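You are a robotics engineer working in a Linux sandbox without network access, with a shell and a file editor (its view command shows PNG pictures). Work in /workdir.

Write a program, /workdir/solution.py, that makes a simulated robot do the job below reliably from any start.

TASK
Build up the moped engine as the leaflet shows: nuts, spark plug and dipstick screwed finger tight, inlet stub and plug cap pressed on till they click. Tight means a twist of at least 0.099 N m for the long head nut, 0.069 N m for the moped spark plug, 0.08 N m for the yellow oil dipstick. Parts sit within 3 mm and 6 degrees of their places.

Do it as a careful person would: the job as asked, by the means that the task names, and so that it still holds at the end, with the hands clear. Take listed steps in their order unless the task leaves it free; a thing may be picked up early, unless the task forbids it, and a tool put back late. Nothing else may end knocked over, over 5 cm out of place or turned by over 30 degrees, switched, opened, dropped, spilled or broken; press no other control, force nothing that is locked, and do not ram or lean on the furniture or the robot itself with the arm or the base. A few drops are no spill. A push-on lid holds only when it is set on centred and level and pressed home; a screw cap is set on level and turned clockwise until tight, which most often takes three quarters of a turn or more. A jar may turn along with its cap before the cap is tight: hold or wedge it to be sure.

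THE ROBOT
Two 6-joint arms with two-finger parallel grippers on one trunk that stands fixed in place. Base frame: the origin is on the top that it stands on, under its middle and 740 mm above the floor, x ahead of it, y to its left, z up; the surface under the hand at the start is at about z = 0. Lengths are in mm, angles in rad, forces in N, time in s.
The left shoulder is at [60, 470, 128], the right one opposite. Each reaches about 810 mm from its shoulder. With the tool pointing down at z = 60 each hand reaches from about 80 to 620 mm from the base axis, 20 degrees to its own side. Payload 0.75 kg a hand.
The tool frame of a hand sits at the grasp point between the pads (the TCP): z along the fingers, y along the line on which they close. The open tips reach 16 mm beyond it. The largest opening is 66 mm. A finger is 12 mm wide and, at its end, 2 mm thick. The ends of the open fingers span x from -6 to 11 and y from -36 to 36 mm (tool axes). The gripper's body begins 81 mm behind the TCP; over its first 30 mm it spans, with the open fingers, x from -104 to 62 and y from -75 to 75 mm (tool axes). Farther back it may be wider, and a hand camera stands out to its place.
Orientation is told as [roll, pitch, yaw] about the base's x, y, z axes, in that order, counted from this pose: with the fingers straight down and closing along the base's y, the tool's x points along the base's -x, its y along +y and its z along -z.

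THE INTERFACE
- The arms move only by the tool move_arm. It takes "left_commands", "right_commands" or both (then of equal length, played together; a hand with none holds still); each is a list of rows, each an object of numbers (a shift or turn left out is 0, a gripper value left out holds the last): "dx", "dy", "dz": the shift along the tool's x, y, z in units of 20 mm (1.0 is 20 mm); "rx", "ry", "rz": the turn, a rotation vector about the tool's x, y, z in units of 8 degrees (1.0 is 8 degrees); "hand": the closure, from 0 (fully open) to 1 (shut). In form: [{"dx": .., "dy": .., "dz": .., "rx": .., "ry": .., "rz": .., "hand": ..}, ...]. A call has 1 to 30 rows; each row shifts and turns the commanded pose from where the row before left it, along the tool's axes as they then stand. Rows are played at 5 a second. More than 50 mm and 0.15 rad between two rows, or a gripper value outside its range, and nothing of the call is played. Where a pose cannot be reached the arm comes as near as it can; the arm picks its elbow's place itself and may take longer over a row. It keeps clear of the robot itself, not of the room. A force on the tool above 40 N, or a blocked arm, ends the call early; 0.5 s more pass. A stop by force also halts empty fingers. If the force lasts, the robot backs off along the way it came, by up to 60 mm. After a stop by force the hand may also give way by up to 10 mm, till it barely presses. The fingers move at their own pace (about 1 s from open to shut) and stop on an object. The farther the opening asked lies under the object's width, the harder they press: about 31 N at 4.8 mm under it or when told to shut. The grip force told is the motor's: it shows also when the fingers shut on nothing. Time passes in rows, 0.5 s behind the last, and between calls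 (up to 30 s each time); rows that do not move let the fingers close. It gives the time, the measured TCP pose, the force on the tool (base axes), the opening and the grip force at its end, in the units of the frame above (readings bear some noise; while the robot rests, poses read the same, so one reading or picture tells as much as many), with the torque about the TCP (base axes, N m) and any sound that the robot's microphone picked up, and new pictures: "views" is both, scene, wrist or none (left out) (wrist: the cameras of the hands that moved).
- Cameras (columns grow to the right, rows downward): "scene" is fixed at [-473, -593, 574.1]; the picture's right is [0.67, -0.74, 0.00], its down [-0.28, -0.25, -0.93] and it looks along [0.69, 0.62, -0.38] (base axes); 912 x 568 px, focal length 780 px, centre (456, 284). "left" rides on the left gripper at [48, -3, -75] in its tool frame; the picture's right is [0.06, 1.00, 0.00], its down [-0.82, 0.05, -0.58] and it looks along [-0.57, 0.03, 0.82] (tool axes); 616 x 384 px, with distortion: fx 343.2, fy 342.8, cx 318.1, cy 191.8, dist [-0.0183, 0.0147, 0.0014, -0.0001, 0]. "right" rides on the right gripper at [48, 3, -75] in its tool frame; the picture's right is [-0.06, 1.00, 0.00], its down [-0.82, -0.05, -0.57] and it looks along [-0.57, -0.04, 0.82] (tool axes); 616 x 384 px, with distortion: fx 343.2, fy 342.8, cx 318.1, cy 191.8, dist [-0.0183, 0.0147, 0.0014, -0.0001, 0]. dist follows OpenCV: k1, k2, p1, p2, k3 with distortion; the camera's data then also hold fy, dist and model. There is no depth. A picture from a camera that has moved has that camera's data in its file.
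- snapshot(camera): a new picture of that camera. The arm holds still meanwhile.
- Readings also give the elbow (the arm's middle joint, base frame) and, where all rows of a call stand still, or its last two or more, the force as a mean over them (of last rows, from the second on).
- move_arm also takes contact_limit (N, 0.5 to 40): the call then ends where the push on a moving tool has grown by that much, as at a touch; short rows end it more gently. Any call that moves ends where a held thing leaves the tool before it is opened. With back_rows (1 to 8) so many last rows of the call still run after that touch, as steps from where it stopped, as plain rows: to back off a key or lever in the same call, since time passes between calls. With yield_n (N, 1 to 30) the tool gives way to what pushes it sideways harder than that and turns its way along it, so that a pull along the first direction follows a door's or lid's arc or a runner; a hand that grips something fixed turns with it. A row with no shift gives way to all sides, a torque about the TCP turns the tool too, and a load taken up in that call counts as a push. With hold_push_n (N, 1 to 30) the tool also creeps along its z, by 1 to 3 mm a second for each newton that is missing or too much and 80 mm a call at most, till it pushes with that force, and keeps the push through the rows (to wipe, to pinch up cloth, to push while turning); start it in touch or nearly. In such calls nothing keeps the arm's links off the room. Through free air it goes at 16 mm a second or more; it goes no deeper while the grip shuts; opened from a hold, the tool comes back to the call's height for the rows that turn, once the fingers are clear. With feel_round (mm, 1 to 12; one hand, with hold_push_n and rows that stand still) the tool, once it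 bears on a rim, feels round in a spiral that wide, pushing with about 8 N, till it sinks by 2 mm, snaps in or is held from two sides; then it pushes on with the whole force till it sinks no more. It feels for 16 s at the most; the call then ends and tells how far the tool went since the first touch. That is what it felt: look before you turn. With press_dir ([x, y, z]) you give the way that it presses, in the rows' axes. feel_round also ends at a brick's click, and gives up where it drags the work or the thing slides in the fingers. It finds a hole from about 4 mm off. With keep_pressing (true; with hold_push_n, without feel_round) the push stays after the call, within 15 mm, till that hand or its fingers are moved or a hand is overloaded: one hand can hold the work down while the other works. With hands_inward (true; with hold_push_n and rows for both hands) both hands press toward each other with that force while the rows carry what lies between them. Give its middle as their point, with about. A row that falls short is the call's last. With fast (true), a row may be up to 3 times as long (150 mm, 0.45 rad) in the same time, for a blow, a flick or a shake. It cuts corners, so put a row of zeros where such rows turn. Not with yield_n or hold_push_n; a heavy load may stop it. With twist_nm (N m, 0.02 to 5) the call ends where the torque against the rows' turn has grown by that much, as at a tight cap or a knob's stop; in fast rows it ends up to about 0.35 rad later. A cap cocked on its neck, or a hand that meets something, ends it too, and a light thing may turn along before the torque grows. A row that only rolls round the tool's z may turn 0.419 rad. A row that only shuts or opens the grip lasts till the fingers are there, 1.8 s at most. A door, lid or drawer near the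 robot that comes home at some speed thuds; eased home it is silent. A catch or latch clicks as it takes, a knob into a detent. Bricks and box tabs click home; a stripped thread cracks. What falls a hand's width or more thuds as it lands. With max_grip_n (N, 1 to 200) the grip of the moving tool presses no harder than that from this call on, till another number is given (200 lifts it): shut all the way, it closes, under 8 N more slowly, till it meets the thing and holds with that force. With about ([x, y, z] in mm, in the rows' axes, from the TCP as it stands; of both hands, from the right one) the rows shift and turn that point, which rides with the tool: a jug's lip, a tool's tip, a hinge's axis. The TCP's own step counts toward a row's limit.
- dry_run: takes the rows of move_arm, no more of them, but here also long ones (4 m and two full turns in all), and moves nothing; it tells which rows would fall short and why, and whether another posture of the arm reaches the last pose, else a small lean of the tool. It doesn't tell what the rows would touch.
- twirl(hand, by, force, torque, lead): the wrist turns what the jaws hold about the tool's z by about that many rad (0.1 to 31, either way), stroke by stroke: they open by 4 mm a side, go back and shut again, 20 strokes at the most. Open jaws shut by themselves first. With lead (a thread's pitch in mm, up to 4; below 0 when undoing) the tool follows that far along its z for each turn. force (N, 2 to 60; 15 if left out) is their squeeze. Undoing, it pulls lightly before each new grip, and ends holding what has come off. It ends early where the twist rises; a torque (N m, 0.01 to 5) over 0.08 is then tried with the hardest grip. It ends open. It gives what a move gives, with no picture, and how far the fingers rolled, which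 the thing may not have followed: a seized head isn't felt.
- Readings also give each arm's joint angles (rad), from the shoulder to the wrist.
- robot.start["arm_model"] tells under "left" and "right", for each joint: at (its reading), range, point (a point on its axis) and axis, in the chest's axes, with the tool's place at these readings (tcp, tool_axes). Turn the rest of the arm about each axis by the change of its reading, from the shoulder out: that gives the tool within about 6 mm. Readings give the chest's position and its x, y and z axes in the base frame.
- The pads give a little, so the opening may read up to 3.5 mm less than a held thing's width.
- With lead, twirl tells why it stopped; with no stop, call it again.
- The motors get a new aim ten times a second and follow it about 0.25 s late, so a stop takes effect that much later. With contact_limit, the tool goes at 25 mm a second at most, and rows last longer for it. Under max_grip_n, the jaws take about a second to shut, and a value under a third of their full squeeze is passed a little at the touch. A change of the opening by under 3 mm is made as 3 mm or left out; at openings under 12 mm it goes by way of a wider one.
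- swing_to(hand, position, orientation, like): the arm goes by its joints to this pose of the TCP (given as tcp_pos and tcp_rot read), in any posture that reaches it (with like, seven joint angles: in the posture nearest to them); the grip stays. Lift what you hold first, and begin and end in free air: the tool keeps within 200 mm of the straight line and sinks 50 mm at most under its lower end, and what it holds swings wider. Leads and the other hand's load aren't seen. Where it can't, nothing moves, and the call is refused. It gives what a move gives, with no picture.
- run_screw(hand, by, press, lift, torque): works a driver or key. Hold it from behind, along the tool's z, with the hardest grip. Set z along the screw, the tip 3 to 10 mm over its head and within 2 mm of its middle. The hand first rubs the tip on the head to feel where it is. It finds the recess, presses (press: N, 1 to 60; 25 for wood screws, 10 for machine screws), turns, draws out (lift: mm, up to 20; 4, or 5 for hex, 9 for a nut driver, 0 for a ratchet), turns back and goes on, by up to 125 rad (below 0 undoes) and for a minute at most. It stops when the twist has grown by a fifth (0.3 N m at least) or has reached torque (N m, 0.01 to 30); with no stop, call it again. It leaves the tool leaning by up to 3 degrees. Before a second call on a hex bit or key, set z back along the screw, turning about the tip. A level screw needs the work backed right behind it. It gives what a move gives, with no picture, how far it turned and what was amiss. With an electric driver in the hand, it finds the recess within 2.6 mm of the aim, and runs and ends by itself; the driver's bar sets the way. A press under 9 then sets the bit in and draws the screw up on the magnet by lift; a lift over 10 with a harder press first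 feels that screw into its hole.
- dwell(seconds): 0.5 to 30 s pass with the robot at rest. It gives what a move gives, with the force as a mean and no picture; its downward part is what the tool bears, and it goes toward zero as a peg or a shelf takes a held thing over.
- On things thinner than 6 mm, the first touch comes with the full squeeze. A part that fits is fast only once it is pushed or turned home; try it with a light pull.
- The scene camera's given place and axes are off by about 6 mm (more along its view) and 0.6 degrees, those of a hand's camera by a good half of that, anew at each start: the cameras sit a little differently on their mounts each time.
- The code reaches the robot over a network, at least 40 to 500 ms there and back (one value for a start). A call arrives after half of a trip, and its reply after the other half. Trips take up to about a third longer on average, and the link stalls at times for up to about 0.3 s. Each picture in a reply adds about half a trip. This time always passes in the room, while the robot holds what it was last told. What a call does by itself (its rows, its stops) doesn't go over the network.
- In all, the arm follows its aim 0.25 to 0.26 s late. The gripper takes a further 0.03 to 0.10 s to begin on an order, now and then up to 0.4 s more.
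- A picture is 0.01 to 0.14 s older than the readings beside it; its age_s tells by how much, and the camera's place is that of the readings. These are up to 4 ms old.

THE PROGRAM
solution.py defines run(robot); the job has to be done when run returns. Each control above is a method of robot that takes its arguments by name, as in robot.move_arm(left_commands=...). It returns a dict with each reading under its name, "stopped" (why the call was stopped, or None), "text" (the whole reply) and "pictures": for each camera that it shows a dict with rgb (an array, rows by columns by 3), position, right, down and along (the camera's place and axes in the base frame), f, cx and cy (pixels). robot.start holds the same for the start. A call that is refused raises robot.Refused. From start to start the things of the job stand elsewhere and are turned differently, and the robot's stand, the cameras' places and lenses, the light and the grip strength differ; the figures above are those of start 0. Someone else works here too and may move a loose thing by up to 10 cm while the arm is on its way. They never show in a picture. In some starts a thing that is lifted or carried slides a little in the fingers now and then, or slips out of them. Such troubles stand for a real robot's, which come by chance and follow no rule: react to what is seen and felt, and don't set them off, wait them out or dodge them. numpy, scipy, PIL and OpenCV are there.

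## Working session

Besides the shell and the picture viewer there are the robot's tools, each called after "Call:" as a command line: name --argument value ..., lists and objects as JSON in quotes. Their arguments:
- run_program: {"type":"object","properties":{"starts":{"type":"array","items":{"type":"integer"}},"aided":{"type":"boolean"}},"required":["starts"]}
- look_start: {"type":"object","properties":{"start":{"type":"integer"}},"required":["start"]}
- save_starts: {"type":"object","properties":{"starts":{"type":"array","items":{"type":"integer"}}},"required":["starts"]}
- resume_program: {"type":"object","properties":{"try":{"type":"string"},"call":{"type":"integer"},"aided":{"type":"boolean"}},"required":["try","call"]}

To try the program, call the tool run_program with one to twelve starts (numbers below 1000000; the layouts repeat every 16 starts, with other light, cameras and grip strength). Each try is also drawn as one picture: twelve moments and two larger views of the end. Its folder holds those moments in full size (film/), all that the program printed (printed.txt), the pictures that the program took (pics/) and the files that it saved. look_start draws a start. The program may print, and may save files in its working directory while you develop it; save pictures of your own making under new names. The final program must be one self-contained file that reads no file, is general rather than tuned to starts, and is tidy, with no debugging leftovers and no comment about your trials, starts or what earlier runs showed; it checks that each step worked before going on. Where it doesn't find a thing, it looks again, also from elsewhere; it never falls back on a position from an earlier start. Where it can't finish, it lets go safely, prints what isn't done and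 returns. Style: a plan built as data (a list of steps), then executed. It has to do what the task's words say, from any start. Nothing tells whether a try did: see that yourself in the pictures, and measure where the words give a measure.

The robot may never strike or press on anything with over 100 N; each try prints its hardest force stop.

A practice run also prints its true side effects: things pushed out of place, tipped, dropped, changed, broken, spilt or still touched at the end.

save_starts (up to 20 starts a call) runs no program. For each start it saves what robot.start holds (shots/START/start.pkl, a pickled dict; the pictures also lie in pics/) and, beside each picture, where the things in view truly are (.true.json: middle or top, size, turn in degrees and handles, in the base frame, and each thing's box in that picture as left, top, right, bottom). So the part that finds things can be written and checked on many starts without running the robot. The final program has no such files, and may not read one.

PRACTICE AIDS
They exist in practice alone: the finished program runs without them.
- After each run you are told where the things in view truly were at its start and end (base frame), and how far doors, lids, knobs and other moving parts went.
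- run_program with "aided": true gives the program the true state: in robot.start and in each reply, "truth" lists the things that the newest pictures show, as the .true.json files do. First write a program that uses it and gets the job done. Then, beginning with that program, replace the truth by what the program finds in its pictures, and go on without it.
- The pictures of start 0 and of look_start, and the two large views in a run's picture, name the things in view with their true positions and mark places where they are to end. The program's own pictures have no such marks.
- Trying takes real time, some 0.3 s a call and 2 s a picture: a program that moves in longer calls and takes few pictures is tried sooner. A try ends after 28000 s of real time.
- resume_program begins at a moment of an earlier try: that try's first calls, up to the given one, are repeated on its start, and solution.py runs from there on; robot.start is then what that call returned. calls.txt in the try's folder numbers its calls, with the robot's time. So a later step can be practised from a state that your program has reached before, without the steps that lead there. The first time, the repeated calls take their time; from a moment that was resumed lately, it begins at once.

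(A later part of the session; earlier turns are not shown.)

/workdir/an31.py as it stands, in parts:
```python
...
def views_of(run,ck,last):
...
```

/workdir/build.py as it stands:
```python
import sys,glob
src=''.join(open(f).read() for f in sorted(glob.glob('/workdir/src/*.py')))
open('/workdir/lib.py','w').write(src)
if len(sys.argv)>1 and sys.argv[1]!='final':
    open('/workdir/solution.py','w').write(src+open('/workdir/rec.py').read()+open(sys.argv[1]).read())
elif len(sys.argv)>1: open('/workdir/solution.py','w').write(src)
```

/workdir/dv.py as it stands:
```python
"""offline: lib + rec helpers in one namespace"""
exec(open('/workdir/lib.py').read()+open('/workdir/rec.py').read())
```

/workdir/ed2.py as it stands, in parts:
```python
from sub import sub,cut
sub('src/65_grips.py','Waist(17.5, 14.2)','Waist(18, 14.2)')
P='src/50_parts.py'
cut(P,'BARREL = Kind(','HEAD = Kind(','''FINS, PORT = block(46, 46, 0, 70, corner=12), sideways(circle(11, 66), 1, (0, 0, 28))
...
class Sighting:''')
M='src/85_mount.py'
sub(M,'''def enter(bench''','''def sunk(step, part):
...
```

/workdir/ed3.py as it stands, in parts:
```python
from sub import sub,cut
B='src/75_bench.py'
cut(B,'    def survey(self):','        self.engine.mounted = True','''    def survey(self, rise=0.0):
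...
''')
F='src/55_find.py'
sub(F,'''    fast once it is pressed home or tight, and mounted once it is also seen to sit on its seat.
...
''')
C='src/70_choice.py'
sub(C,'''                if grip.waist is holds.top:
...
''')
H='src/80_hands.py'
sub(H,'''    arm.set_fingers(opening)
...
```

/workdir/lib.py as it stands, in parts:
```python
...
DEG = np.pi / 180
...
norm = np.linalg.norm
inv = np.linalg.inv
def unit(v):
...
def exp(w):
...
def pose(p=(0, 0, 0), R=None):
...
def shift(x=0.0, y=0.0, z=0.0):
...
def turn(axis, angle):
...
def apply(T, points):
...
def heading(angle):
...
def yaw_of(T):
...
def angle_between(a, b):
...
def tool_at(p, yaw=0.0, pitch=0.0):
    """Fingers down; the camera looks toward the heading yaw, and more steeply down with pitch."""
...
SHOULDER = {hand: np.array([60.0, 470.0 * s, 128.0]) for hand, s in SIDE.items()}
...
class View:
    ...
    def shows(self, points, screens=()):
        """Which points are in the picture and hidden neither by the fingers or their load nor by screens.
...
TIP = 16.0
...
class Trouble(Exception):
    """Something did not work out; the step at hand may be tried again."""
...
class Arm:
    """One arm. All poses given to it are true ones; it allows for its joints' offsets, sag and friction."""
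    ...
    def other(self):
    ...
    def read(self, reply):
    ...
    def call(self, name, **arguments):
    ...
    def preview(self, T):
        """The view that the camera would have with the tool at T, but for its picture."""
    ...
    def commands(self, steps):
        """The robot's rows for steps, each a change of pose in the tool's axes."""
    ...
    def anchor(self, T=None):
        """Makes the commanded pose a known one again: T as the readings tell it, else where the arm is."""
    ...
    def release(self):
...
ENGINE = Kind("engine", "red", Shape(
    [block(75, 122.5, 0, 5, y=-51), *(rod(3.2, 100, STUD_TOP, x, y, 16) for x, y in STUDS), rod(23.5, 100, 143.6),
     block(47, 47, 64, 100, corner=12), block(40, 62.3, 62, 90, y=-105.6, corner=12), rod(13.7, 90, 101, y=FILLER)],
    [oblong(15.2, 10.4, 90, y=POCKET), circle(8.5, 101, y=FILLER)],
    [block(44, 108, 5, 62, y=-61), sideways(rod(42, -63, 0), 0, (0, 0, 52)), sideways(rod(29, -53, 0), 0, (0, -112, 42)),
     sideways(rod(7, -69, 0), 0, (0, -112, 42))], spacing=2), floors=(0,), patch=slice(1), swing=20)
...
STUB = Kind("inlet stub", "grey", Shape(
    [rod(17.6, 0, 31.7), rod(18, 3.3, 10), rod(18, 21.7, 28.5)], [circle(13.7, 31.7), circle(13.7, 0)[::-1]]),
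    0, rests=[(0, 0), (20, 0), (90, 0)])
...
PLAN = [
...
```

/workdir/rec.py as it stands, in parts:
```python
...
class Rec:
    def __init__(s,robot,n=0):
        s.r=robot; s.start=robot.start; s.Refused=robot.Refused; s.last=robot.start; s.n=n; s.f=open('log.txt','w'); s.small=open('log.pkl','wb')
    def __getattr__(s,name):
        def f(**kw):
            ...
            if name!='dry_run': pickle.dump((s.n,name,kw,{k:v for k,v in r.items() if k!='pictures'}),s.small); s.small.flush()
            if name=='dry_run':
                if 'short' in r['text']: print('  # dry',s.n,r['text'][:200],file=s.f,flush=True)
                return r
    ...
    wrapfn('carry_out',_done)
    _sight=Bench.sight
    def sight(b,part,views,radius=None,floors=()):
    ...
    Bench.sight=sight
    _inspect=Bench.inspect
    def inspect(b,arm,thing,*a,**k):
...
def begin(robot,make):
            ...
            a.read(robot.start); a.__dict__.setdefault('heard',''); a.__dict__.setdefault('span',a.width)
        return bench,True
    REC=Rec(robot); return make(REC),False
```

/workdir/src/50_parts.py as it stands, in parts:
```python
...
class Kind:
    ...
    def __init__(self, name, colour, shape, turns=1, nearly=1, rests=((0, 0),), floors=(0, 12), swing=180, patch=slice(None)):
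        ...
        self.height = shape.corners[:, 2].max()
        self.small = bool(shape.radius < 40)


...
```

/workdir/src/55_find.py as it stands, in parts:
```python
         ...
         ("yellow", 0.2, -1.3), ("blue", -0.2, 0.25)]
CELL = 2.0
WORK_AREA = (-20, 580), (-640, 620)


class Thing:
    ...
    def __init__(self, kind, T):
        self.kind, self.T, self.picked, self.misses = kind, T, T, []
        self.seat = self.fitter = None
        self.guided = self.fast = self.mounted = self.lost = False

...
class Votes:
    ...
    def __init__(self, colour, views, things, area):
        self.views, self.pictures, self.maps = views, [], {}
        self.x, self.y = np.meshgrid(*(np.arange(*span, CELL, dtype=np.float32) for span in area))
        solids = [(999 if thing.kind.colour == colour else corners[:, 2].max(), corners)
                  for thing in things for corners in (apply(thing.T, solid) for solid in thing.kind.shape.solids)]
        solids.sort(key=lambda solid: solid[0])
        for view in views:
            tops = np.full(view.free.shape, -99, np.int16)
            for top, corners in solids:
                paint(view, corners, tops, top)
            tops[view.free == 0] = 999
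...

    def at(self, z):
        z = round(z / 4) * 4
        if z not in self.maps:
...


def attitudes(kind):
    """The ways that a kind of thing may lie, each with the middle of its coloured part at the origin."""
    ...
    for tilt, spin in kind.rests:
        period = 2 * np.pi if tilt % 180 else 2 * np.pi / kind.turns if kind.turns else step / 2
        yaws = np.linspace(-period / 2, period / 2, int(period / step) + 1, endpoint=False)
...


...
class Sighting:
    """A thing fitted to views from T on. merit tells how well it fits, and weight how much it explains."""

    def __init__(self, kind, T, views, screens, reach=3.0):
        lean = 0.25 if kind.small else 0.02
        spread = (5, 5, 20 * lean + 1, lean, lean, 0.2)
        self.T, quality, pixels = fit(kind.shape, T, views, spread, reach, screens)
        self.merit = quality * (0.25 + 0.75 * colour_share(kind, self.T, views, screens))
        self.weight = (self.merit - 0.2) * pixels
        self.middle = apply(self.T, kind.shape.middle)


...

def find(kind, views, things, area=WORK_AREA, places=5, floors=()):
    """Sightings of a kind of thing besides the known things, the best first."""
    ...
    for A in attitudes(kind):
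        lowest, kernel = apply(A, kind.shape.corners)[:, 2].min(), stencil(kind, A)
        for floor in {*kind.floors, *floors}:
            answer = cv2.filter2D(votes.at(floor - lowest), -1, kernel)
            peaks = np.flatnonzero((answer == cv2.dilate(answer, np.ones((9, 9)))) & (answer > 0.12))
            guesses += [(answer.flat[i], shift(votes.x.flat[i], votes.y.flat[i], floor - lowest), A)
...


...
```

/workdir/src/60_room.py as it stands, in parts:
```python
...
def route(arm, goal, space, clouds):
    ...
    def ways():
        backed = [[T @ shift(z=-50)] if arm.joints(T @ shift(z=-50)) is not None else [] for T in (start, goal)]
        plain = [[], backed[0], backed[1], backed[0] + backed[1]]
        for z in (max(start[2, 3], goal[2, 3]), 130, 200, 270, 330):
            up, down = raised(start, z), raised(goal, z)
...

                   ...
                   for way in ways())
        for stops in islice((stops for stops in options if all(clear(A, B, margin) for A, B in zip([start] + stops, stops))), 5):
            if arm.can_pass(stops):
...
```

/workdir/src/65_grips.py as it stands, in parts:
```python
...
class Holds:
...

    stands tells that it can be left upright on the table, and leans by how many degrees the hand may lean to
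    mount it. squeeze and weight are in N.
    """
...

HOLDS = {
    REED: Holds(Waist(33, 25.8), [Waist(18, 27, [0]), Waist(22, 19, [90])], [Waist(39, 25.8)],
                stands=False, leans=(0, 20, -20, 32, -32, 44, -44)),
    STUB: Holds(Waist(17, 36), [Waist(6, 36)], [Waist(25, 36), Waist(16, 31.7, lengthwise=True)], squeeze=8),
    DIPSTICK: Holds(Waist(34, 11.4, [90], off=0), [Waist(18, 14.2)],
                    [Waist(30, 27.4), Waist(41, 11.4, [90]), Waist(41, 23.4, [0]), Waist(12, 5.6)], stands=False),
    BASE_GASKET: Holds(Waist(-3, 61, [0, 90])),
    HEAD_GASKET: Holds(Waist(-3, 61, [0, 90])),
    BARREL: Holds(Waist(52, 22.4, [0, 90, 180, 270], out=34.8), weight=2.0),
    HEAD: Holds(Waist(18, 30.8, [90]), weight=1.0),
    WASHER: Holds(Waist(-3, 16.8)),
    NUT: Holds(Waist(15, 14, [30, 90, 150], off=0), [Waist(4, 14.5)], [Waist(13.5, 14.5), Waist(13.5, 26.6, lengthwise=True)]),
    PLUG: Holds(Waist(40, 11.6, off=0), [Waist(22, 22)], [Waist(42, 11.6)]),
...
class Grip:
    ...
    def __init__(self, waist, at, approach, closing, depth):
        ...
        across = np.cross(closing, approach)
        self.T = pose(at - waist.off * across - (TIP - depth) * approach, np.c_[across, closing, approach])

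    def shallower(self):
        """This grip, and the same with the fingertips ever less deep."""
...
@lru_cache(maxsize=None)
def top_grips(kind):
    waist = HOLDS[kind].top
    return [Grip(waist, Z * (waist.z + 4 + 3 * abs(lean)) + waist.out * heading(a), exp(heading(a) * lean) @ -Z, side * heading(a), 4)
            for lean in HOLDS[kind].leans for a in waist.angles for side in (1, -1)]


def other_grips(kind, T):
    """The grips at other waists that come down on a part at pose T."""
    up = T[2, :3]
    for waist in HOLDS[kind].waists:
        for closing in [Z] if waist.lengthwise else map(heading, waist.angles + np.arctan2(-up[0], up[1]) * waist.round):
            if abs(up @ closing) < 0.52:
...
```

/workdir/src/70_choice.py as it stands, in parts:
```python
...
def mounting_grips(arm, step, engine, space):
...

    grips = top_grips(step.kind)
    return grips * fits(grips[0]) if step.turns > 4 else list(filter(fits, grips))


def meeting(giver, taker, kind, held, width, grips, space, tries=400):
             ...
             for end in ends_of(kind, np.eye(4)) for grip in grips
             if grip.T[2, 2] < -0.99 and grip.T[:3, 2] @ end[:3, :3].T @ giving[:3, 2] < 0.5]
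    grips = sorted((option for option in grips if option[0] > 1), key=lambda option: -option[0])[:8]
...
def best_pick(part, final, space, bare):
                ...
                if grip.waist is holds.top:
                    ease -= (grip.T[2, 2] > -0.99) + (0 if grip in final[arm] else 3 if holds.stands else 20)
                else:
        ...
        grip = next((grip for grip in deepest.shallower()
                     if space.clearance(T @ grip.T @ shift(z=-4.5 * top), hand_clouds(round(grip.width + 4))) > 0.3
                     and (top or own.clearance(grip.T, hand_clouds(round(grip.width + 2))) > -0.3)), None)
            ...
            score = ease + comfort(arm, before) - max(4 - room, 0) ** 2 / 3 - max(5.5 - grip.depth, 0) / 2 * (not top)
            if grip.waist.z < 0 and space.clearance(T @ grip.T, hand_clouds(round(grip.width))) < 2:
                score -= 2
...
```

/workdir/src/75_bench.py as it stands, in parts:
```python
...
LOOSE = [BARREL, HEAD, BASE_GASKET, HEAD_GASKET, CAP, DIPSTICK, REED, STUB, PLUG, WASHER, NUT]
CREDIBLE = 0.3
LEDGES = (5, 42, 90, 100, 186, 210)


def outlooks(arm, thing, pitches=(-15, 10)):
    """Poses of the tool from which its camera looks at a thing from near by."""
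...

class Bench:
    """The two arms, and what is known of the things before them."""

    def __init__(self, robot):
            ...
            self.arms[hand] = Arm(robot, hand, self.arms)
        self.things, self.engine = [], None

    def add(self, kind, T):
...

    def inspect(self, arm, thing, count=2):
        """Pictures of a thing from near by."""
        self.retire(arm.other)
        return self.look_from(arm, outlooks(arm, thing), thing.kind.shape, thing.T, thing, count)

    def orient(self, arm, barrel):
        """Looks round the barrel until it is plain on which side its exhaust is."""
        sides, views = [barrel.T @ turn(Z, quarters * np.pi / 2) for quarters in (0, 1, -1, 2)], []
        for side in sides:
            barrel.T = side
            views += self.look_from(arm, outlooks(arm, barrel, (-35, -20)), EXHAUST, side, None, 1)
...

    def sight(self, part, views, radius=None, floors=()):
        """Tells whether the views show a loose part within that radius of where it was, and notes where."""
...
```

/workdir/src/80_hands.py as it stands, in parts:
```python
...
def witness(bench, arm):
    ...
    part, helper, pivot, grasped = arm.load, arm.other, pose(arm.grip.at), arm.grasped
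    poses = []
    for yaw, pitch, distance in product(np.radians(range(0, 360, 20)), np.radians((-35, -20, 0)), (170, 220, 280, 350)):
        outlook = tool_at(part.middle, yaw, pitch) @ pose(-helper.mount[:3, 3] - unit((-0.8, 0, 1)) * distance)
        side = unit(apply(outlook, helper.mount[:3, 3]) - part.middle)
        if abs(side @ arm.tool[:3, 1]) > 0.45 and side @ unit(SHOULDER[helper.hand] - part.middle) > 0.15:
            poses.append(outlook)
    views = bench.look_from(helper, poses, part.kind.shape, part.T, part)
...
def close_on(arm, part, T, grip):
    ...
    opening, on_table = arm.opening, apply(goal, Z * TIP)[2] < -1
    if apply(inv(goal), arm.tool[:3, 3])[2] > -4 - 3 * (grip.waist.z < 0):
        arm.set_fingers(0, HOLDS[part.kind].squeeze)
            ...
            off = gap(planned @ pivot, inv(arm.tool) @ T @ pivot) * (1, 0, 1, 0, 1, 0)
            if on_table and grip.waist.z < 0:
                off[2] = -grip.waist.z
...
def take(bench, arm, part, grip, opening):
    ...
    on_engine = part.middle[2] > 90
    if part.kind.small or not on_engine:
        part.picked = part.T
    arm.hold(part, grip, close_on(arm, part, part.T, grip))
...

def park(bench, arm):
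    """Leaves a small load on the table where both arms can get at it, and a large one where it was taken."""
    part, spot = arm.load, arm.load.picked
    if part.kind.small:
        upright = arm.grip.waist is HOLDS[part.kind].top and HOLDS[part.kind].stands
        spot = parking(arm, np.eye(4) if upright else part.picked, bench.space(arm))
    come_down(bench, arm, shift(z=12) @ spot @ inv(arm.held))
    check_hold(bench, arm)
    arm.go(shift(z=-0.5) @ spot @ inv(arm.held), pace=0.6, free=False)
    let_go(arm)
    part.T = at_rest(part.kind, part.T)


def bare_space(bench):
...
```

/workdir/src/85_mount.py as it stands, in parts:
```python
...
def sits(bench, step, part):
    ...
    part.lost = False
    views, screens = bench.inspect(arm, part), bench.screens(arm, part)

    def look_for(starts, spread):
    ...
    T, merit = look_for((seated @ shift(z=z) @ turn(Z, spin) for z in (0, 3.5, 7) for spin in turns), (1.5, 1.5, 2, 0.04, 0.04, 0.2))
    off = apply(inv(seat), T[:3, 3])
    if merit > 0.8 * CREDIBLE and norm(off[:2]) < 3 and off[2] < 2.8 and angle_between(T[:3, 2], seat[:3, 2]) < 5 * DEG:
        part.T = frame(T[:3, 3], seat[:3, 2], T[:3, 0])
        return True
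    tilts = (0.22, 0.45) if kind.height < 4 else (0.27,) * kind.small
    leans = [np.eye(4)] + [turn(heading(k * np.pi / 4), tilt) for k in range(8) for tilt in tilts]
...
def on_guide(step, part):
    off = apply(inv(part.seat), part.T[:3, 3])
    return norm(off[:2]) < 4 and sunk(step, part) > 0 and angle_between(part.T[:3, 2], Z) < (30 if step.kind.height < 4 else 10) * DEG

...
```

```bash
cd /workdir && cat sub.py && cat > ed1.py <<'E'
from sub import *
# parts
sub('src/50_parts.py','''        self.small = bool(shape.radius < 40)
''','''        self.small, self.flat = bool(shape.radius < 40), bool(self.height < 4)
''')
# finding
cut('src/55_find.py','def attitudes(kind):','        period = 2','''def attitudes(kind, fallen):
    """The ways that a kind of thing may lie, each with the middle of its coloured part at the origin."""
    patch = np.concatenate(kind.patches)
    middle = (patch.min(0) + patch.max(0)) / 2
    step = min(20 * DEG, 6 / norm(patch - middle, axis=1).max())
    propped = product((15, 32, 50, 70), (0, 30, 60) if kind.turns else (0,)) if fallen and kind.flat else ()
    for tilt, spin in [*kind.rests, *propped]:
''')
sub('src/55_find.py','''    """A thing fitted to views from T on. merit tells how well it fits, and weight how much it explains."""
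''','''    """A thing fitted to views from T on. merit tells how well it fits, and weight how much it explains.

    Bare metal mirrors what is round it, so sharp edges make up for some lack of its colour.
    """
''')
sub('src/55_find.py','''        lean = 0.25 if kind.small else 0.02
''','''        lean = 0.25 if kind.small or kind.flat else 0.02
''')
sub('src/55_find.py','''        self.weight = (self.merit - 0.2) * pixels
''','''        self.weight = (self.merit - 0.2) * pixels
        self.credible = self.merit > CREDIBLE or kind.colour == "grey" and self.merit > 0.7 * CREDIBLE and quality > 0.4
''')
sub('src/55_find.py','''CELL = 2.0
''','''CELL = 2.0
CREDIBLE = 0.3
''')
cut('src/55_find.py','def find(kind','        lowest, kernel','''def find(kind, views, things, area=WORK_AREA, places=5, ledges=()):
    """Sightings of a kind of thing besides the known things, the best first.

    ledges are further heights that it may have fallen onto, wherever something is there to bear it.
    """
    votes, screens, guesses, found = Votes(kind.colour, views, things, area), screens_of(things), [], []
    for A in attitudes(kind, bool(ledges)):
''')
sub('src/55_find.py','''        for floor in {*kind.floors, *floors}:
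            answer = cv2.filter2D(votes.at(floor - lowest), -1, kernel)
''','''        for floor in {*kind.floors, *ledges}:
            ground = 1 if floor in kind.floors else votes.ground(floor)
            if not np.any(ground):
                continue
            answer = cv2.filter2D(votes.at(floor - lowest), -1, kernel) * ground
''')
sub('src/55_find.py','''        self.views, self.pictures, self.maps = views, [], {}
        self.x, self.y = np.meshgrid(*(np.arange(*span, CELL, dtype=np.float32) for span in area))
        solids = [(999 if thing.kind.colour == colour else corners[:, 2].max(), corners)
                  for thing in things for corners in (apply(thing.T, solid) for solid in thing.kind.shape.solids)]
        solids.sort(key=lambda solid: solid[0])
        for view in views:
            tops = np.full(view.free.shape, -99, np.int16)
            for top, corners in solids:
''','''        self.views, self.pictures, self.maps = views, [], {}
        self.x, self.y = np.meshgrid(*(np.arange(*span, CELL, dtype=np.float32) for span in area))
        self.solids = [(999 if thing.kind.colour == colour else corners[:, 2].max(), corners)
                       for thing in things for corners in (apply(thing.T, solid) for solid in thing.kind.shape.solids)]
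        self.solids.sort(key=lambda solid: solid[0])
        for view in views:
            tops = np.full(view.free.shape, -99, np.int16)
            for top, corners in self.solids:
''')
sub('src/55_find.py','''    def at(self, z):
''','''    def ground(self, z):
        """A map of where the top of a known thing lies at about this height."""
        ground = np.zeros(self.x.shape, np.uint8)
        for _, corners in self.solids:
            if abs(corners[:, 2].max() - z) < 12:
                cells = (corners[:, :2] - (self.x[0, 0], self.y[0, 0])) / CELL
                cv2.fillConvexPoly(ground, cv2.convexHull(cells.astype(np.int32)), 1)
        return cv2.dilate(ground, np.ones((7, 7)))

    def at(self, z):
''')
sub('src/55_find.py','''        self.kind, self.T, self.picked, self.misses = kind, T, T, []
        self.seat = self.fitter = None
''','''        self.kind, self.T, self.misses = kind, T, []
        self.picked = self.seat = self.fitter = None
''')
# room
sub('src/60_room.py','''        plain = [[], backed[0], backed[1], backed[0] + backed[1]]
''','''        apart = pose(unit((start - arm.other.tool)[:3, 3] * (1, 1, 0)) * 70) @ start
        plain = [[], backed[0], backed[1], backed[0] + backed[1], [apart]]
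''')
sub('src/60_room.py','''zip([start] + stops, stops))), 5):''','''zip([start] + stops, stops))), 25):''')
# grips
sub('src/65_grips.py','[Waist(18, 14.2)]','[Waist(16.3, 14.2)]')
sub('src/65_grips.py','''    REED: Holds(Waist(33, 25.8), [Waist(18, 27, [0]), Waist(22, 19, [90])], [Waist(39, 25.8)],
                stands=False, leans=(0, 20, -20, 32, -32, 44, -44)),
''','''    REED: Holds(Waist(33, 25.8), [Waist(18, 27, [0]), Waist(22, 19, [90])], [Waist(39, 25.8)], stands=False, leans=LEANS),
''')
sub('src/65_grips.py','''HOLDS = {
''','''LEANS = (0, 20, -20, 32, -32, 44, -44)
HOLDS = {
''')
sub('src/65_grips.py','''    BASE_GASKET: Holds(Waist(-3, 61, [0, 90])),
    HEAD_GASKET: Holds(Waist(-3, 61, [0, 90])),
''','''    BASE_GASKET: Holds(Waist(-3, 61, [0, 90]), leans=LEANS),
    HEAD_GASKET: Holds(Waist(-3, 61, [0, 90]), leans=LEANS),
''')
sub('src/65_grips.py','''    WASHER: Holds(Waist(-3, 16.8)),
''','''    WASHER: Holds(Waist(-3, 16.8), leans=LEANS),
''')
sub('src/65_grips.py','''    stands tells that it can be left upright on the table, and leans by how many degrees the hand may lean to
    mount it. squeeze and weight are in N.''','''    stands tells that it can be left upright on the table, and leans by how many degrees the hand may lean at
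    the top. squeeze and weight are in N.''')
cut('src/65_grips.py','def top_grips(kind):','def other_grips','''def top_grips(kind):
    """The grips at the top waist. A leaning hand takes a flat part with the lower corners of its fingertips."""
    waist, grips = HOLDS[kind].top, []
    for lean, angle in product(HOLDS[kind].leans, waist.angles):
        approach = exp(heading(angle) * lean) @ -Z
        at = Z * (waist.z + 4 + 3 * abs(lean)) + waist.out * heading(angle) + 1.5 * kind.flat * unit(approach * (1, 1, 0))
        grips += [Grip(waist, at, approach, side * heading(angle), 4) for side in (1, -1)]
    return grips


''')
sub('src/65_grips.py','''        self.T = pose(at - waist.off * across - (TIP - depth) * approach, np.c_[across, closing, approach])
''','''        self.T = pose(at - waist.off * across - (TIP - depth) * approach, np.c_[across, closing, approach])
        self.upright = approach[2] < -0.99
''')
# choice
sub('src/70_choice.py','''    grips = top_grips(step.kind)
    return grips * fits(grips[0]) if step.turns > 4 else list(filter(fits, grips))
''','''    grips = [grip for grip in top_grips(step.kind) if grip.upright or not step.kind.flat]
    return grips * fits(grips[0]) if step.turns > 4 else list(filter(fits, grips))
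''')
sub('src/70_choice.py','if grip.T[2, 2] < -0.99 and','if grip.upright and')
sub('src/70_choice.py','ease -= (grip.T[2, 2] > -0.99) + (0','ease -= (not grip.upright) * (1 + 2 * kind.flat) + (0')
sub('src/70_choice.py','space.clearance(T @ grip.T @ shift(z=-4.5 * top), hand','space.clearance(T @ shift(z=4.5 * top) @ grip.T, hand')
sub('src/70_choice.py','if grip.waist.z < 0 and space','if kind.flat and space')
# hands
sub('src/80_hands.py','''    poses = []
    for yaw, pitch, distance in product(np.radians(range(0, 360, 20))''','''    poses, holder = [], Space(arm_shapes(arm), table=False)
    for yaw, pitch, distance in product(np.radians(range(0, 360, 20))''')
sub('src/80_hands.py','''- part.middle) > 0.15:
            poses.append(outlook)''','''- part.middle) > 0.15 \\
                and holder.leeway(helper, outlook, carried(helper)) > 18:
            poses.append(outlook)''')
sub('src/80_hands.py','''    if part.kind.small or not on_engine:
''','''    if part.kind.small or part.picked is None:
''')
sub('src/80_hands.py','3 * (grip.waist.z < 0):','3 * part.kind.flat:')
sub('src/80_hands.py','if on_table and grip.waist.z < 0:','if on_table and part.kind.flat:')
cut('src/80_hands.py','def park(bench, arm):','    come_down(bench, arm, shift(z=12)','''def park(bench, arm):
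    """Leaves a small load on the table where both arms can get at it, and a large one where it was first taken."""
    part, space = arm.load, bench.space(arm)
    if part.kind.small:
        upright = arm.grip.waist is HOLDS[part.kind].top and HOLDS[part.kind].stands
        spot = parking(arm, np.eye(4) if upright else part.picked, space)
    else:
        def suits(spot):
            tool = spot @ inv(arm.held)
            return comfort(arm, tool) + min(space.clearance(tool, hand_clouds(round(arm.width))), 4)

        spot = max((part.picked @ turn(Z, 2 * np.pi * k / part.kind.turns) for k in range(part.kind.turns)), key=suits)
''')
# mount
sub('src/85_mount.py','''    views, screens = bench.inspect(arm, part), bench.screens(arm, part)
''','''    views, screens = bench.inspect(arm, part), screens_of(bench.others(part))
''')
sub('src/85_mount.py','''    off = apply(inv(seat), T[:3, 3])
    if merit > 0.8''','''    off = apply(inv(seat), T[:3, 3]) / (1.7 if step.fixing == "press" and part.fast else 1)
    if merit > 0.8''')
sub('src/85_mount.py','if kind.height < 4 else','if kind.flat else')
sub('src/85_mount.py','if step.kind.height < 4 else','if step.kind.flat else')
# bench
sub('src/75_bench.py','''CREDIBLE = 0.3
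LEDGES = (5, 42, 90, 100, 186, 210)
''','''LEDGES = (5, 22, 42, 70, 92, 102, 144, 172, 186, 210)
''')
sub('src/75_bench.py','''        self.things, self.engine = [], None
''','''        self.things, self.engine, self.random = [], None, np.random.default_rng(0)
''')
cut('src/75_bench.py','    def inspect(self','    def orient(','''    def inspect(self, arm, thing, count=2):
        """Pictures of a thing from near by; the other hand takes them where this one cannot."""
        for arm in (arm, arm.other):
            self.retire(arm.other)
            views = self.look_from(arm, outlooks(arm, thing), thing.kind.shape, thing.T, thing, count)
            if views:
                return views
        return []

''')
s=open('src/75_bench.py').read()
s=s[:s.index('    def sight(self')]+'''    def sightings(self, part, views, radius, ledges=()):
        """Poses at which the views show a loose part lying within that radius of where it was, the likeliest first."""
        if not views:
            return []
        kind, others = part.kind, self.others(part)
        screens = screens_of(others)
        area = [np.clip((at - radius, at + radius), low - 60, high + 60) for at, (low, high) in zip(part.middle, WORK_AREA)]
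        found = find(kind, views, others, area, 3 if radius < 100 else 7, ledges)
        found.append(weightiest(kind, [slide(kind.shape, part.T, views, 4, screens)[1]], views, screens))
        found = [s for s in found if s.credible and Space(screens).clearance(s.T, [(kind.shape.cloud, 0)]) < 7]
        poses = [at_rest(kind, s.T) for s in sorted(found, key=lambda s: -s.weight)]
        return [T @ turn(Z, np.pi / 2 * round(yaw_of(inv(T) @ part.T) * 2 / np.pi) * (kind is BARREL)) for T in poses]

    def confirm(self, arm, part):
        """Looks from near by whether a loose part lies about where it is thought to, and notes where."""
        ledges = [apply(part.T, part.kind.shape.corners)[:, 2].min()] * part.lost
        views = self.inspect(arm, part, 2 + part.lost)
        part.T, *found = self.sightings(part, views, part.kind.shape.radius + 25, ledges)[:1] + [part.T]
        part.lost = not found
        return not part.lost

    def nearest_arm(self, point):
        return min(self.arms.values(), key=lambda arm: norm(point - SHOULDER[arm.hand]))

    def comb(self, part, radius, views, count=4):
        """Further pictures of those places within that radius of a lost part that the views show least."""
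        screens, chosen = screens_of(self.others(part)), []
        places = part.middle * (1, 1, 0) + self.random.normal((0, 0, 0), (radius / 2, radius / 2, 0), (500, 3))
        places[:, :2] = np.clip(places[:, :2], *np.transpose(WORK_AREA) + [[-40], [40]])
        places[:, 2] = self.random.choice((5, 5, 5, 16, 16, 105, 212), len(places))
        space = Space(screens)
        places = np.array([place for place in places if 0 < space.clearance(pose(place), [(np.zeros((1, 3)), 0)]) < 14])

        def shown(view):
            return view.shows(places, screens) * np.minimum(330 / norm(places - view.eye, axis=1), 1) ** 2

        options, seen = [], sum(map(shown, views), np.zeros(len(places)))
        for arm, place in product(self.arms.values(), places[:250]):
            yaw, pitch, distance = self.random.uniform((-np.pi, -0.5, 220), (np.pi, 0.35, 400))
            tool = outlook(arm, place, yaw, pitch, distance)
            if len(options) < 120 + 120 * (arm.hand == "right") and comfort(arm, tool) > -2 \\
                    and space.leeway(arm, tool, carried(arm)) > 20:
                options.append((arm, tool, shown(arm.preview(tool))))
        for _ in range(min(count, len(options))):
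            arm, tool, showing = options.pop(np.argmax([showing @ 0.35 ** seen for _, _, showing in options]))
            chosen.append((arm, tool))
            seen += showing
        for arm, tool in sorted(chosen, key=lambda choice: choice[0].hand):
            self.retire(arm.other)
            try:
                self.travel(arm, tool, look=True)
            except Trouble:
                continue
            yield arm.view

    def locate(self, arm, part):
        """Makes sure of where a loose part lies; if it is gone, looks ever farther round."""
        if not part.lost and self.confirm(arm, part):
            return
        last, views, mistaken = part.T, [], []
        for radius in (130, 200, 300, 450, 700, 1200):
            views += list(self.comb(part, radius, views))
            for part.T in self.sightings(part, views, radius, LEDGES)[:3]:
                if all(norm(part.middle - place) > 12 for place in mistaken):
                    mistaken.append(part.middle)
                    if self.confirm(self.nearest_arm(part.middle), part):
                        return
            part.T = last
        raise Trouble(f"the {part.kind.name} is not to be found")
'''
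open('src/75_bench.py','w').write(s)
cut('src/75_bench.py','def outlooks(arm','class Bench','''def outlook(arm, point, yaw, pitch, distance, sight=(-0.3, 0, 1)):
    """The pose of the tool from which its camera has the point at that distance along the line of sight."""
    return tool_at(point, yaw, pitch) @ pose(-arm.mount[:3, 3] - unit(sight) * distance)


def outlooks(arm, thing, pitches=(-15, 10)):
    """Poses of the tool from which its camera looks at a thing from near by."""
    return [outlook(arm, thing.middle, yaw * DEG, pitch * DEG, distance + 0.8 * thing.kind.shape.radius)
            for yaw, pitch, distance in product(range(0, 360, 30), pitches, (140, 200, 280))]


''')
sub('src/75_bench.py','''            if len(options) < 120 + 120 * (arm.hand == "right") and comfort(arm, tool) > -2 \\
                    and space.leeway(arm, tool, carried(arm)) > 20:''','''            if comfort(arm, tool) > -2 and space.leeway(arm, tool, carried(arm)) > 20:''')
sub('src/80_hands.py','''        outlook = tool_at(part.middle, yaw, pitch) @ pose(-helper.mount[:3, 3] - unit((-0.8, 0, 1)) * distance)
        side = unit(apply(outlook, helper.mount[:3, 3]) - part.middle)
''','''        post = outlook(helper, part.middle, yaw, pitch, distance, (-0.8, 0, 1))
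        side = unit(apply(post, helper.mount[:3, 3]) - part.middle)
''')
sub('src/80_hands.py','''holder.leeway(helper, outlook, carried(helper)) > 18:
            poses.append(outlook)''','''holder.leeway(helper, post, carried(helper)) > 18:
            poses.append(post)''')
E
python3 ed1.py && grep -n "def find" -A22 src/55_find.py | head -30
```

```text
def sub(path,a,b):
    s=open(path).read(); assert s.count(a)==1,(path,s.count(a),a); open(path,'w').write(s.replace(a,b))
def cut(path,a,b,new):
    s=open(path).read(); i=s.index(a); j=s.index(b,i+1) if b else len(s); open(path,'w').write(s[:i]+new+s[j:])
197:def find(kind, views, things, area=WORK_AREA, places=5, ledges=()):
198-    """Sightings of a kind of thing besides the known things, the best first.
199-
200-    ledges are further heights that it may have fallen onto, wherever something is there to bear it.
201-    """
202-    votes, screens, guesses, found = Votes(kind.colour, views, things, area), screens_of(things), [], []
203-    for A in attitudes(kind, bool(ledges)):
204-        lowest, kernel = apply(A, kind.shape.corners)[:, 2].min(), stencil(kind, A)
205-        for floor in {*kind.floors, *ledges}:
206-            ground = 1 if floor in kind.floors else votes.ground(floor)
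207-            if not np.any(ground):
208-                continue
209-            answer = cv2.filter2D(votes.at(floor - lowest), -1, kernel) * ground
210-            peaks = np.flatnonzero((answer == cv2.dilate(answer, np.ones((9, 9)))) & (answer > 0.12))
211-            guesses += [(answer.flat[i], shift(votes.x.flat[i], votes.y.flat[i], floor - lowest), A)
212-                        for i in peaks[np.argsort(-answer.flat[peaks])[:2 * places]]]
213-    guesses.sort(key=lambda guess: -guess[0])
214-    guesses = [guess for guess in guesses if guess[0] > 0.4 * guesses[0][0]]
215-    size = kind.shape.radius
216-    while guesses and len(found) < places:
217-        best, place = guesses[0][0], guesses[0][1][:3, 3]
218-        here = [norm(P[:2, 3] - place[:2]) < min(size, 30) for _, P, _ in guesses]
219-        poses = [P @ A for (answer, P, A), near in zip(guesses, here) if near and answer > 0.65 * best][:80]
--
231:def find_leaflet(engine, views):
232-    screens, T = screens_of([engine]), engine.T @ shift(141, -51)
233-    views = [view for view in views if view.shows(apply(T, LEAFLET.shape.points), screens).mean() > 0.15]
234-    return fit(LEAFLET.shape, slide(LEAFLET.shape, T, views, 36, screens)[1], views, (5, 5, 2, 0.01, 0.01, 0.03), 4, screens)[0]
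235-
236-
```

```bash
cd /workdir && cat > ed2.py <<'E'
from sub import *
sub('src/75_bench.py','''        views = self.inspect(arm, part, 2 + part.lost)
        part.T, *found = self.sightings(part, views, part.kind.shape.radius + 25, ledges)[:1] + [part.T]
        part.lost = not found
        return not part.lost
''','''        poses = self.sightings(part, self.inspect(arm, part, 2 + part.lost), part.kind.shape.radius + 25, ledges)
        part.T, part.lost = (poses[0], False) if poses else (part.T, True)
        return not part.lost
''')
sub('src/75_bench.py','''            for part.T in self.sightings(part, views, radius, LEDGES)[:3]:
''','''            for T in self.sightings(part, views, radius, LEDGES)[:3]:
                part.T = T
''')
sub('src/75_bench.py','if comfort(arm, tool) > -2 and space.leeway(arm, tool, carried(arm)) > 20:','if tool[2, 3] > 110 and comfort(arm, tool) > -2 and space.leeway(arm, tool, carried(arm)) > 20:')
cut('rec.py','    _sight=Bench.sight','    _inspect=Bench.inspect','''    _sightings=Bench.sightings
    def sightings(b,part,views,radius,ledges=()):
        t=time.time(); r=_sightings(b,part,views,radius,ledges)
        note('sight',part.kind.name,len(views),round(radius),part.middle.round(),'->',[(apply(T,part.kind.shape.middle).round().tolist(),round(angle_between(T[:3,2],Z)/DEG)) for T in r[:3]],f'{time.time()-t:.0f}s',*(['TRUE',truly(part.kind)] if REC.truths else []))
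        T=r[0] if r else part.T
        if views: shot(part.kind.shape,T,best_views(apply(T,part.kind.shape.middle),views,())[::-1] or views,screens_of(b.others(part)),f'sight {len(r)}')
        if part.lost and os.path.exists('/workdir/KEEP'): dump((b.things,b.things.index(part),views[-12:],radius,ledges,truly(part.kind)),f'dbg/{REC.n:04d}_search.pkl')
        return r
    Bench.sightings=sightings
    def truly(kind):
        word={CAP:'plug cap',PLUG:'spark plug',HEAD:'cylinder head',BASE_GASKET:'green',HEAD_GASKET:'copper',NUT:'nut'}.get(kind,kind.name.split()[0])
        out=[]
        for n,name,c in reversed(REC.truths):
            if n>=REC.since and word in name and all(norm(np.subtract(c,o))>3 for o in out): out.append([round(x) for x in c])
        return out
''')
sub('rec.py',"s.small=open('log.pkl','wb')","s.small=open('log.pkl','wb'); s.truths=[]; s.since=0")
sub('rec.py',"            if name=='dry_run':\n","            if r.get('pictures'): s.truths+=[(s.n,t['name'],t['centre']) for t in r.get('truth') or () if t.get('centre') is not None]\n            if name=='dry_run':\n")
E
python3 ed2.py && cat > exp/drop.py <<'E'

DROPS={REED:2,STUB:2,DIPSTICK:2,BASE_GASKET:2,BARREL:1,HEAD_GASKET:2,HEAD:1,WASHER:2,NUT:1,PLUG:2,CAP:2}
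STATE={'left':0,'fuse':None}
_rng=np.random.default_rng(int(os.getcwd().split('start')[-1])+int(os.path.basename(os.getcwd())[:3]))
_hold,_rows=Arm.hold,Arm.rows
def hold(s,part,grip,held):
    _hold(s,part,grip,held); STATE['fuse']=None
    if STATE['left']>0 and not part.guided and _rng.random()<(0.9 if grip.waist is HOLDS[part.kind].top and s.hand=='left' else 0.6): STATE['fuse']=int(_rng.integers(4,26))
def rows(s,steps,look=False,**o):
    if s.load and STATE['fuse'] is not None and 'max_grip_n' not in o and s.load.seat is None:
        k=STATE['fuse']
        if k<len(steps):
            steps=steps[:k+3]; c=s.commands(steps); s.opening=min(max(s.width,s.grip.width)+8,66)
            for row in c[s.hand+'_commands'][k:]: row['hand']=1-s.opening/66
            part=s.load; s.call('move_arm',**c,views='none'); s.anchor(); s.release(); part.lost=True
            STATE['fuse']=None; STATE['left']-=1; REC.since=REC.n
            note('DROP',part.kind.name,part.middle.round()); _print(f'<{REC.n}',end=' '); checkpoint(BENCH[0],'dropped '+part.kind.name)
            raise Trouble('dropped')
        STATE['fuse']-=len(steps)
    return _rows(s,steps,look,**o)
Arm.hold,Arm.rows=hold,rows
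FIXINGS['screw']=lambda *a: True
_sits2=sits
def sits(b,step,part): return step.fixing=='screw' and not part.lost or _sits2(b,step,part)
_print2=print
def print(*a,**k):
    if a and a[0]=='Trouble: dropped.': return
    _print2(*a,**k)
BENCH=[]
def run(robot):
    global ATTEMPTS
    b,resumed=begin(robot,Bench); BENCH.append(b)
    try:
        if not resumed: b.survey(); checkpoint(b,'survey')
        done=sum(t.mounted for t in b.things)-1
        for step in PLAN[done:]:
            STATE['left']=DROPS[step.kind]; ATTEMPTS=3+STATE['left']; REC.since=REC.n
            if step.guide is not ENGINE and not any(t.kind is step.guide and t.mounted and not t.lost for t in b.things):
                next(t for t in b.things if t.kind is step.kind).mounted=True; continue
            _choose=choose_part(b,step)
            try: carry_out(b,step)
            except Trouble as e:
                _print(f'\nFAILED {step.kind.name} {REC.n}'); STATE['left']=0; STATE['fuse']=None
                for arm in b.arms.values(): succeeds(stand_down,b,arm)
                if step.kind in (BARREL,HEAD): break
                _choose.mounted=True
        print('END')
    except Trouble as e: print('GAVE UP',e)
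    except Exception: traceback.print_exc(file=sys.stdout); return
    for arm in b.arms.values(): succeeds(stand_down,b,arm)
E
python3 build.py && cat > an53.py <<'E'
from an31 import *
import dv,time
b,V=views_of('037_start9',682,722)
part=min((t for t in b.things if t.kind is NUT),key=lambda t:norm(t.middle-(321,-44,18)))
part.T=pose(np.array([117,-11,7])-part.middle)@part.T
print([apply(T,NUT.shape.middle) for T in b.sightings(part,[V[704],V[706]],40)])
part.lost=True
t=time.time(); print([apply(T,NUT.shape.middle) for T in b.sightings(part,[V[n] for n in (710,712,716,718,720,722)],150,LEDGES)],time.time()-t)
b.retire=lambda a:None
def travel(arm,tool,look): arm.view=arm.preview(tool); print(arm.hand,tool[:3,3].round(),tool[:3,2].round(2))
b.travel=travel
views=[]
for r in (130,300,1200):
    t=time.time(); views+=list(b.comb(part,r,views)); print(time.time()-t)
# tilted gasket of start 13
b,V=views_of('037_start13',int(open('runs/037_start13/ck/list.txt').read().split('\n')[-2].split()[0]),10000)
part=next(t for t in b.things if t.kind is HEAD_GASKET); part.lost=True
ns=[n for n in V if n>int(open('runs/037_start13/ck/list.txt').read().split('\n')[-2].split()[0])]; print(ns[:30])
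part.T=pose((300,330,0)); views=best_views(np.array([315,339,22.]),[V[n] for n in ns[8:]],(),6)
t=time.time(); P=b.sightings(part,views,130,LEDGES); print([(apply(T,GASKET.middle),T[:3,2]) for T in P],time.time()-t)
if P:
    part.T=P[0]; part.lost=False; print(pick_for(b,part,final_grips(b,PLAN[5])))
cv2.imwrite('/tmp/m.png',np.hstack([overlay(v,[(GASKET,part.T,(),(255,0,255))],np.array([315,339,22.]),80,300) for v in views[:4]])[:,:,::-1])
E
OMP_NUM_THREADS=1 python3 an53.py 2>&1 | cut -c1-220 | head -40
```

```text
Traceback (most recent call last):
  File "/workdir/an53.py", line 6, in <module>
    print([apply(T,NUT.shape.middle) for T in b.sightings(part,[V[704],V[706]],40)])
                                              ~~~~~~~~~~~^^^^^^^^^^^^^^^^^^^^^^^^^
  File "<string>", line 2380, in sightings
AttributeError: 'NoneType' object has no attribute 'truths'
```

View /tmp/m.png

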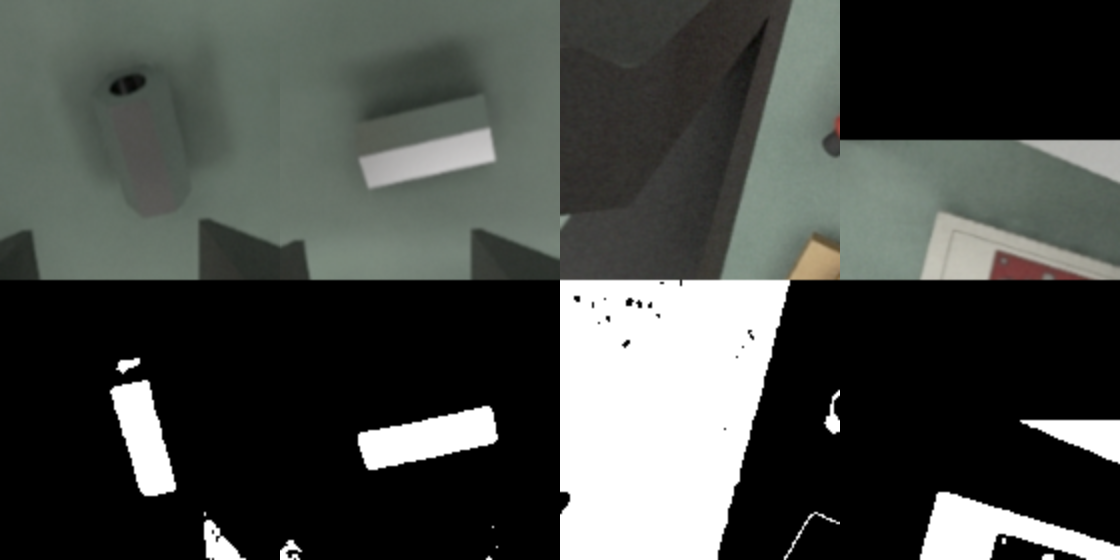

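```bash
cd /workdir && python3 - <<'E'
from sub import *
sub('rec.py',"t=time.time(); r=_sightings(b,part,views,radius,ledges)\n","t=time.time(); r=_sightings(b,part,views,radius,ledges)\n        if not REC: return r\n")
E
OMP_NUM_THREADS=1 python3 an53.py 2>&1 | cut -c1-220 | head -40
```

```text
[array([116.62, -10.32,   6.86]), array([116.59, -10.31,   6.89])]
[array([116.51, -11.42,   7.26]), array([116.53, -11.56,   7.3 ]), array([228.9 ,  71.61,  74.78])] 1.4138271808624268
Traceback (most recent call last):
  File "/workdir/an53.py", line 14, in <module>
    t=time.time(); views+=list(b.comb(part,r,views)); print(time.time()-t)
                          ~~~~^^^^^^^^^^^^^^^^^^^^^^
  File "<string>", line 1689, in comb
AttributeError: 'Bench' object has no attribute 'random'
```

```bash
cd /workdir && sed -i 's/^b.retire=lambda a:None/b.retire=lambda a:None; b.random=np.random.default_rng(0)/' an53.py && python3 - <<'E'
from sub import *
sub('rec.py',"        return bench,True\n","        bench.__dict__.setdefault('random',np.random.default_rng(0))\n        for a in bench.arms.values():\n            if a.grip: a.grip.upright=a.grip.T[2,2]<-0.99\n        return bench,True\n")
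E
OMP_NUM_THREADS=1 python3 an53.py 2>&1 | cut -c1-220 | head -40
```

```text
[array([116.62, -10.32,   6.86]), array([116.59, -10.31,   6.89])]
[array([116.51, -11.42,   7.26]), array([116.53, -11.56,   7.3 ]), array([228.9 ,  71.61,  74.78])] 1.380929708480835
left [237.  69. 176.] [-0.33 -0.23 -0.92]
left [  2. 152. 186.] [ 0.16 -0.4  -0.9 ]
right [131.  -2. 243.] [-0.27  0.05 -0.96]
right [  95. -157.  240.] [-0.14  0.25 -0.96]
0.4064960479736328
left [115. 332. 216.] [ 0.19 -0.26 -0.95]
right [ -27. -280.  211.] [ 0.24  0.37 -0.9 ]
right [ 383. -197.  234.] [-0.29  0.27 -0.92]
right [ 32. -75. 228.] [-0.32  0.03 -0.95]
0.3330729007720947
left [-121.  641.  203.] [ 0.15  0.   -0.99]
left [-53. 666. 238.] [-0.   -0.02 -1.  ]
left [367. 670. 144.] [ 0.28 -0.04 -0.96]
right [ -31. -794.  195.] [-0.07  0.36 -0.93]
0.20818328857421875
[420, 424, 426, 428, 430, 432, 434, 436, 438, 440, 442, 444, 446, 450, 452, 454, 456, 458, 460, 462, 465, 467, 469, 471, 473, 477, 479, 481, 483, 485]
[(array([310.59, 341.65,  22.38]), array([0.41, 0.21, 0.89]))] 6.990152835845947
(np.float64(-0.8588158560467478), <dv.Arm object at 0x7fac78318050>, <dv.Grip object at 0x7fac78567130>, 66, array([[ -0.91,  -0.04,   0.41, 310.12],
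       [  0.14,  -0.97,   0.21, 341.41],
       [  0.38,   0.25,   0.89,  21.36],
       [  0.  ,   0.  ,   0.  ,   1.  ]]))
```

View /tmp/m.png

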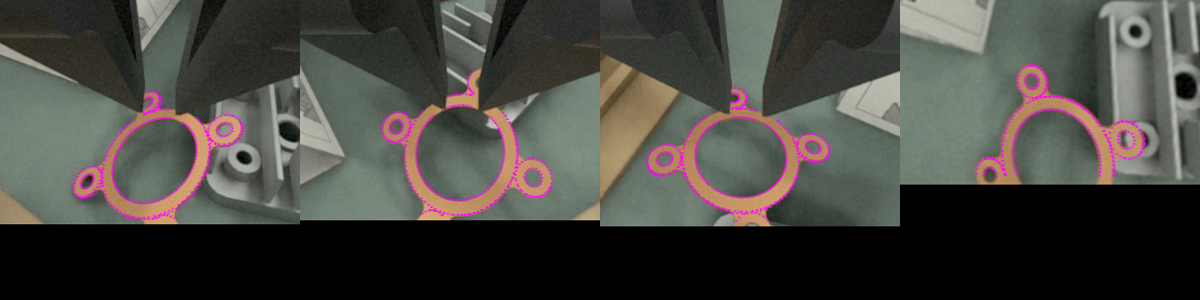

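```bash
cd /workdir && cat > ed3.py <<'E'
from sub import *
sub('src/75_bench.py','''        area = [np.clip((at - radius, at + radius), low - 60, high + 60) for at, (low, high) in zip(part.middle, WORK_AREA)]
        found = find(kind, views, others, area, 3 if radius < 100 else 7, ledges)
''','''        found = find(kind, views, others, area_round(part.middle, radius), 3 if radius < 100 else 7, ledges)
''')
sub('src/75_bench.py','''class Bench:
''','''def area_round(point, radius):
    """The spans of x and y that lie within that radius of a point, and in or near the work area."""
    return np.array([np.clip(np.clip(at, low, high) + np.array([-radius, radius]), low - 70, high + 70)
                     for at, (low, high) in zip(point, WORK_AREA)])


class Bench:
''')
sub('src/75_bench.py','''        screens, chosen = screens_of(self.others(part)), []
        places = part.middle * (1, 1, 0) + self.random.normal((0, 0, 0), (radius / 2, radius / 2, 0), (500, 3))
        places[:, :2] = np.clip(places[:, :2], *np.transpose(WORK_AREA) + [[-40], [40]])
        places[:, 2] = self.random.choice((5, 5, 5, 16, 16, 105, 212), len(places))
        space = Space(screens)
        places = np.array([place for place in places if 0 < space.clearance(pose(place), [(np.zeros((1, 3)), 0)]) < 14])
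''','''        screens, chosen = screens_of(self.others(part)), []
        space, spots = Space(screens), self.random.uniform(*area_round(part.middle, 0.8 * radius).T, (400, 2))
        places = np.array([(x, y, z + 4) for (x, y), z in product(spots, (0, 12, 42, 100, 210))
                           if 0 < space.clearance(shift(x, y, z + 4), [(np.zeros((1, 3)), 0)]) < 15 - 9 * (z == 12)])
''')
sub('src/75_bench.py','product(self.arms.values(), places[:250])','product(self.arms.values(), places[:350])')
sub('src/75_bench.py','radius, LEDGES)[:3]','radius, LEDGES)[:4]')
E
python3 ed3.py && python3 build.py && OMP_NUM_THREADS=1 python3 an53.py 2>&1 | cut -c1-120 | head -17; touch KEEP; df -h /workdir | tail -1; python3 build.py exp/drop.py
```

```text
[array([116.62, -10.32,   6.86]), array([116.59, -10.31,   6.89])]
[array([116.51, -11.42,   7.26]), array([116.53, -11.56,   7.3 ]), array([228.9 ,  71.61,  74.78])] 1.5725831985473633
left [227.  -8. 140.] [-0.21 -0.06 -0.98]
left [ 67.  33. 192.] [-0.15 -0.07 -0.99]
right [133.  19. 177.] [ 0.04  0.05 -1.  ]
right [125. -24. 208.] [ 0.25 -0.13 -0.96]
0.7699651718139648
left [302. 108. 317.] [-0.08 -0.26 -0.96]
right [  60. -227.  202.] [ 0.12  0.21 -0.97]
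right [155. -17. 203.] [ 0.06  0.03 -1.  ]
right [-129. -105.  161.] [ 0.39  0.17 -0.91]
0.6801755428314209
left [188. 542. 278.] [ 0.05  0.18 -0.98]
left [370. 517. 293.] [-0.1  -0.07 -0.99]
left [550. 525. 198.] [ 0.24 -0.18 -0.95]
right [ 475. -461.  226.] [-0.02  0.24 -0.97]
0.5195772647857666
/dev/vda        252G   23G   59G  28% /
```

```bash
cd /workdir && python3 - <<'E'
from sub import *
sub('src/75_bench.py','''            if tool[2, 3] > 110 and comfort(arm, tool) > -2 and space''','''            over_bench = tool[2, 3] > 110 and all(low < at < high for at, (low, high) in zip(tool[:2, 3], WORK_AREA))
            if over_bench and comfort(arm, tool) > -2 and space''')
E
python3 build.py && OMP_NUM_THREADS=1 python3 an53.py 2>&1 | cut -c1-120 | sed -n 8,12p; python3 build.py exp/drop.py
```

```text
left [302. 108. 317.] [-0.08 -0.26 -0.96]
right [  60. -227.  202.] [ 0.12  0.21 -0.97]
right [155. -17. 203.] [ 0.06  0.03 -1.  ]
right [ 350. -132.  213.] [-0.19  0.16 -0.97]
0.6605732440948486
```

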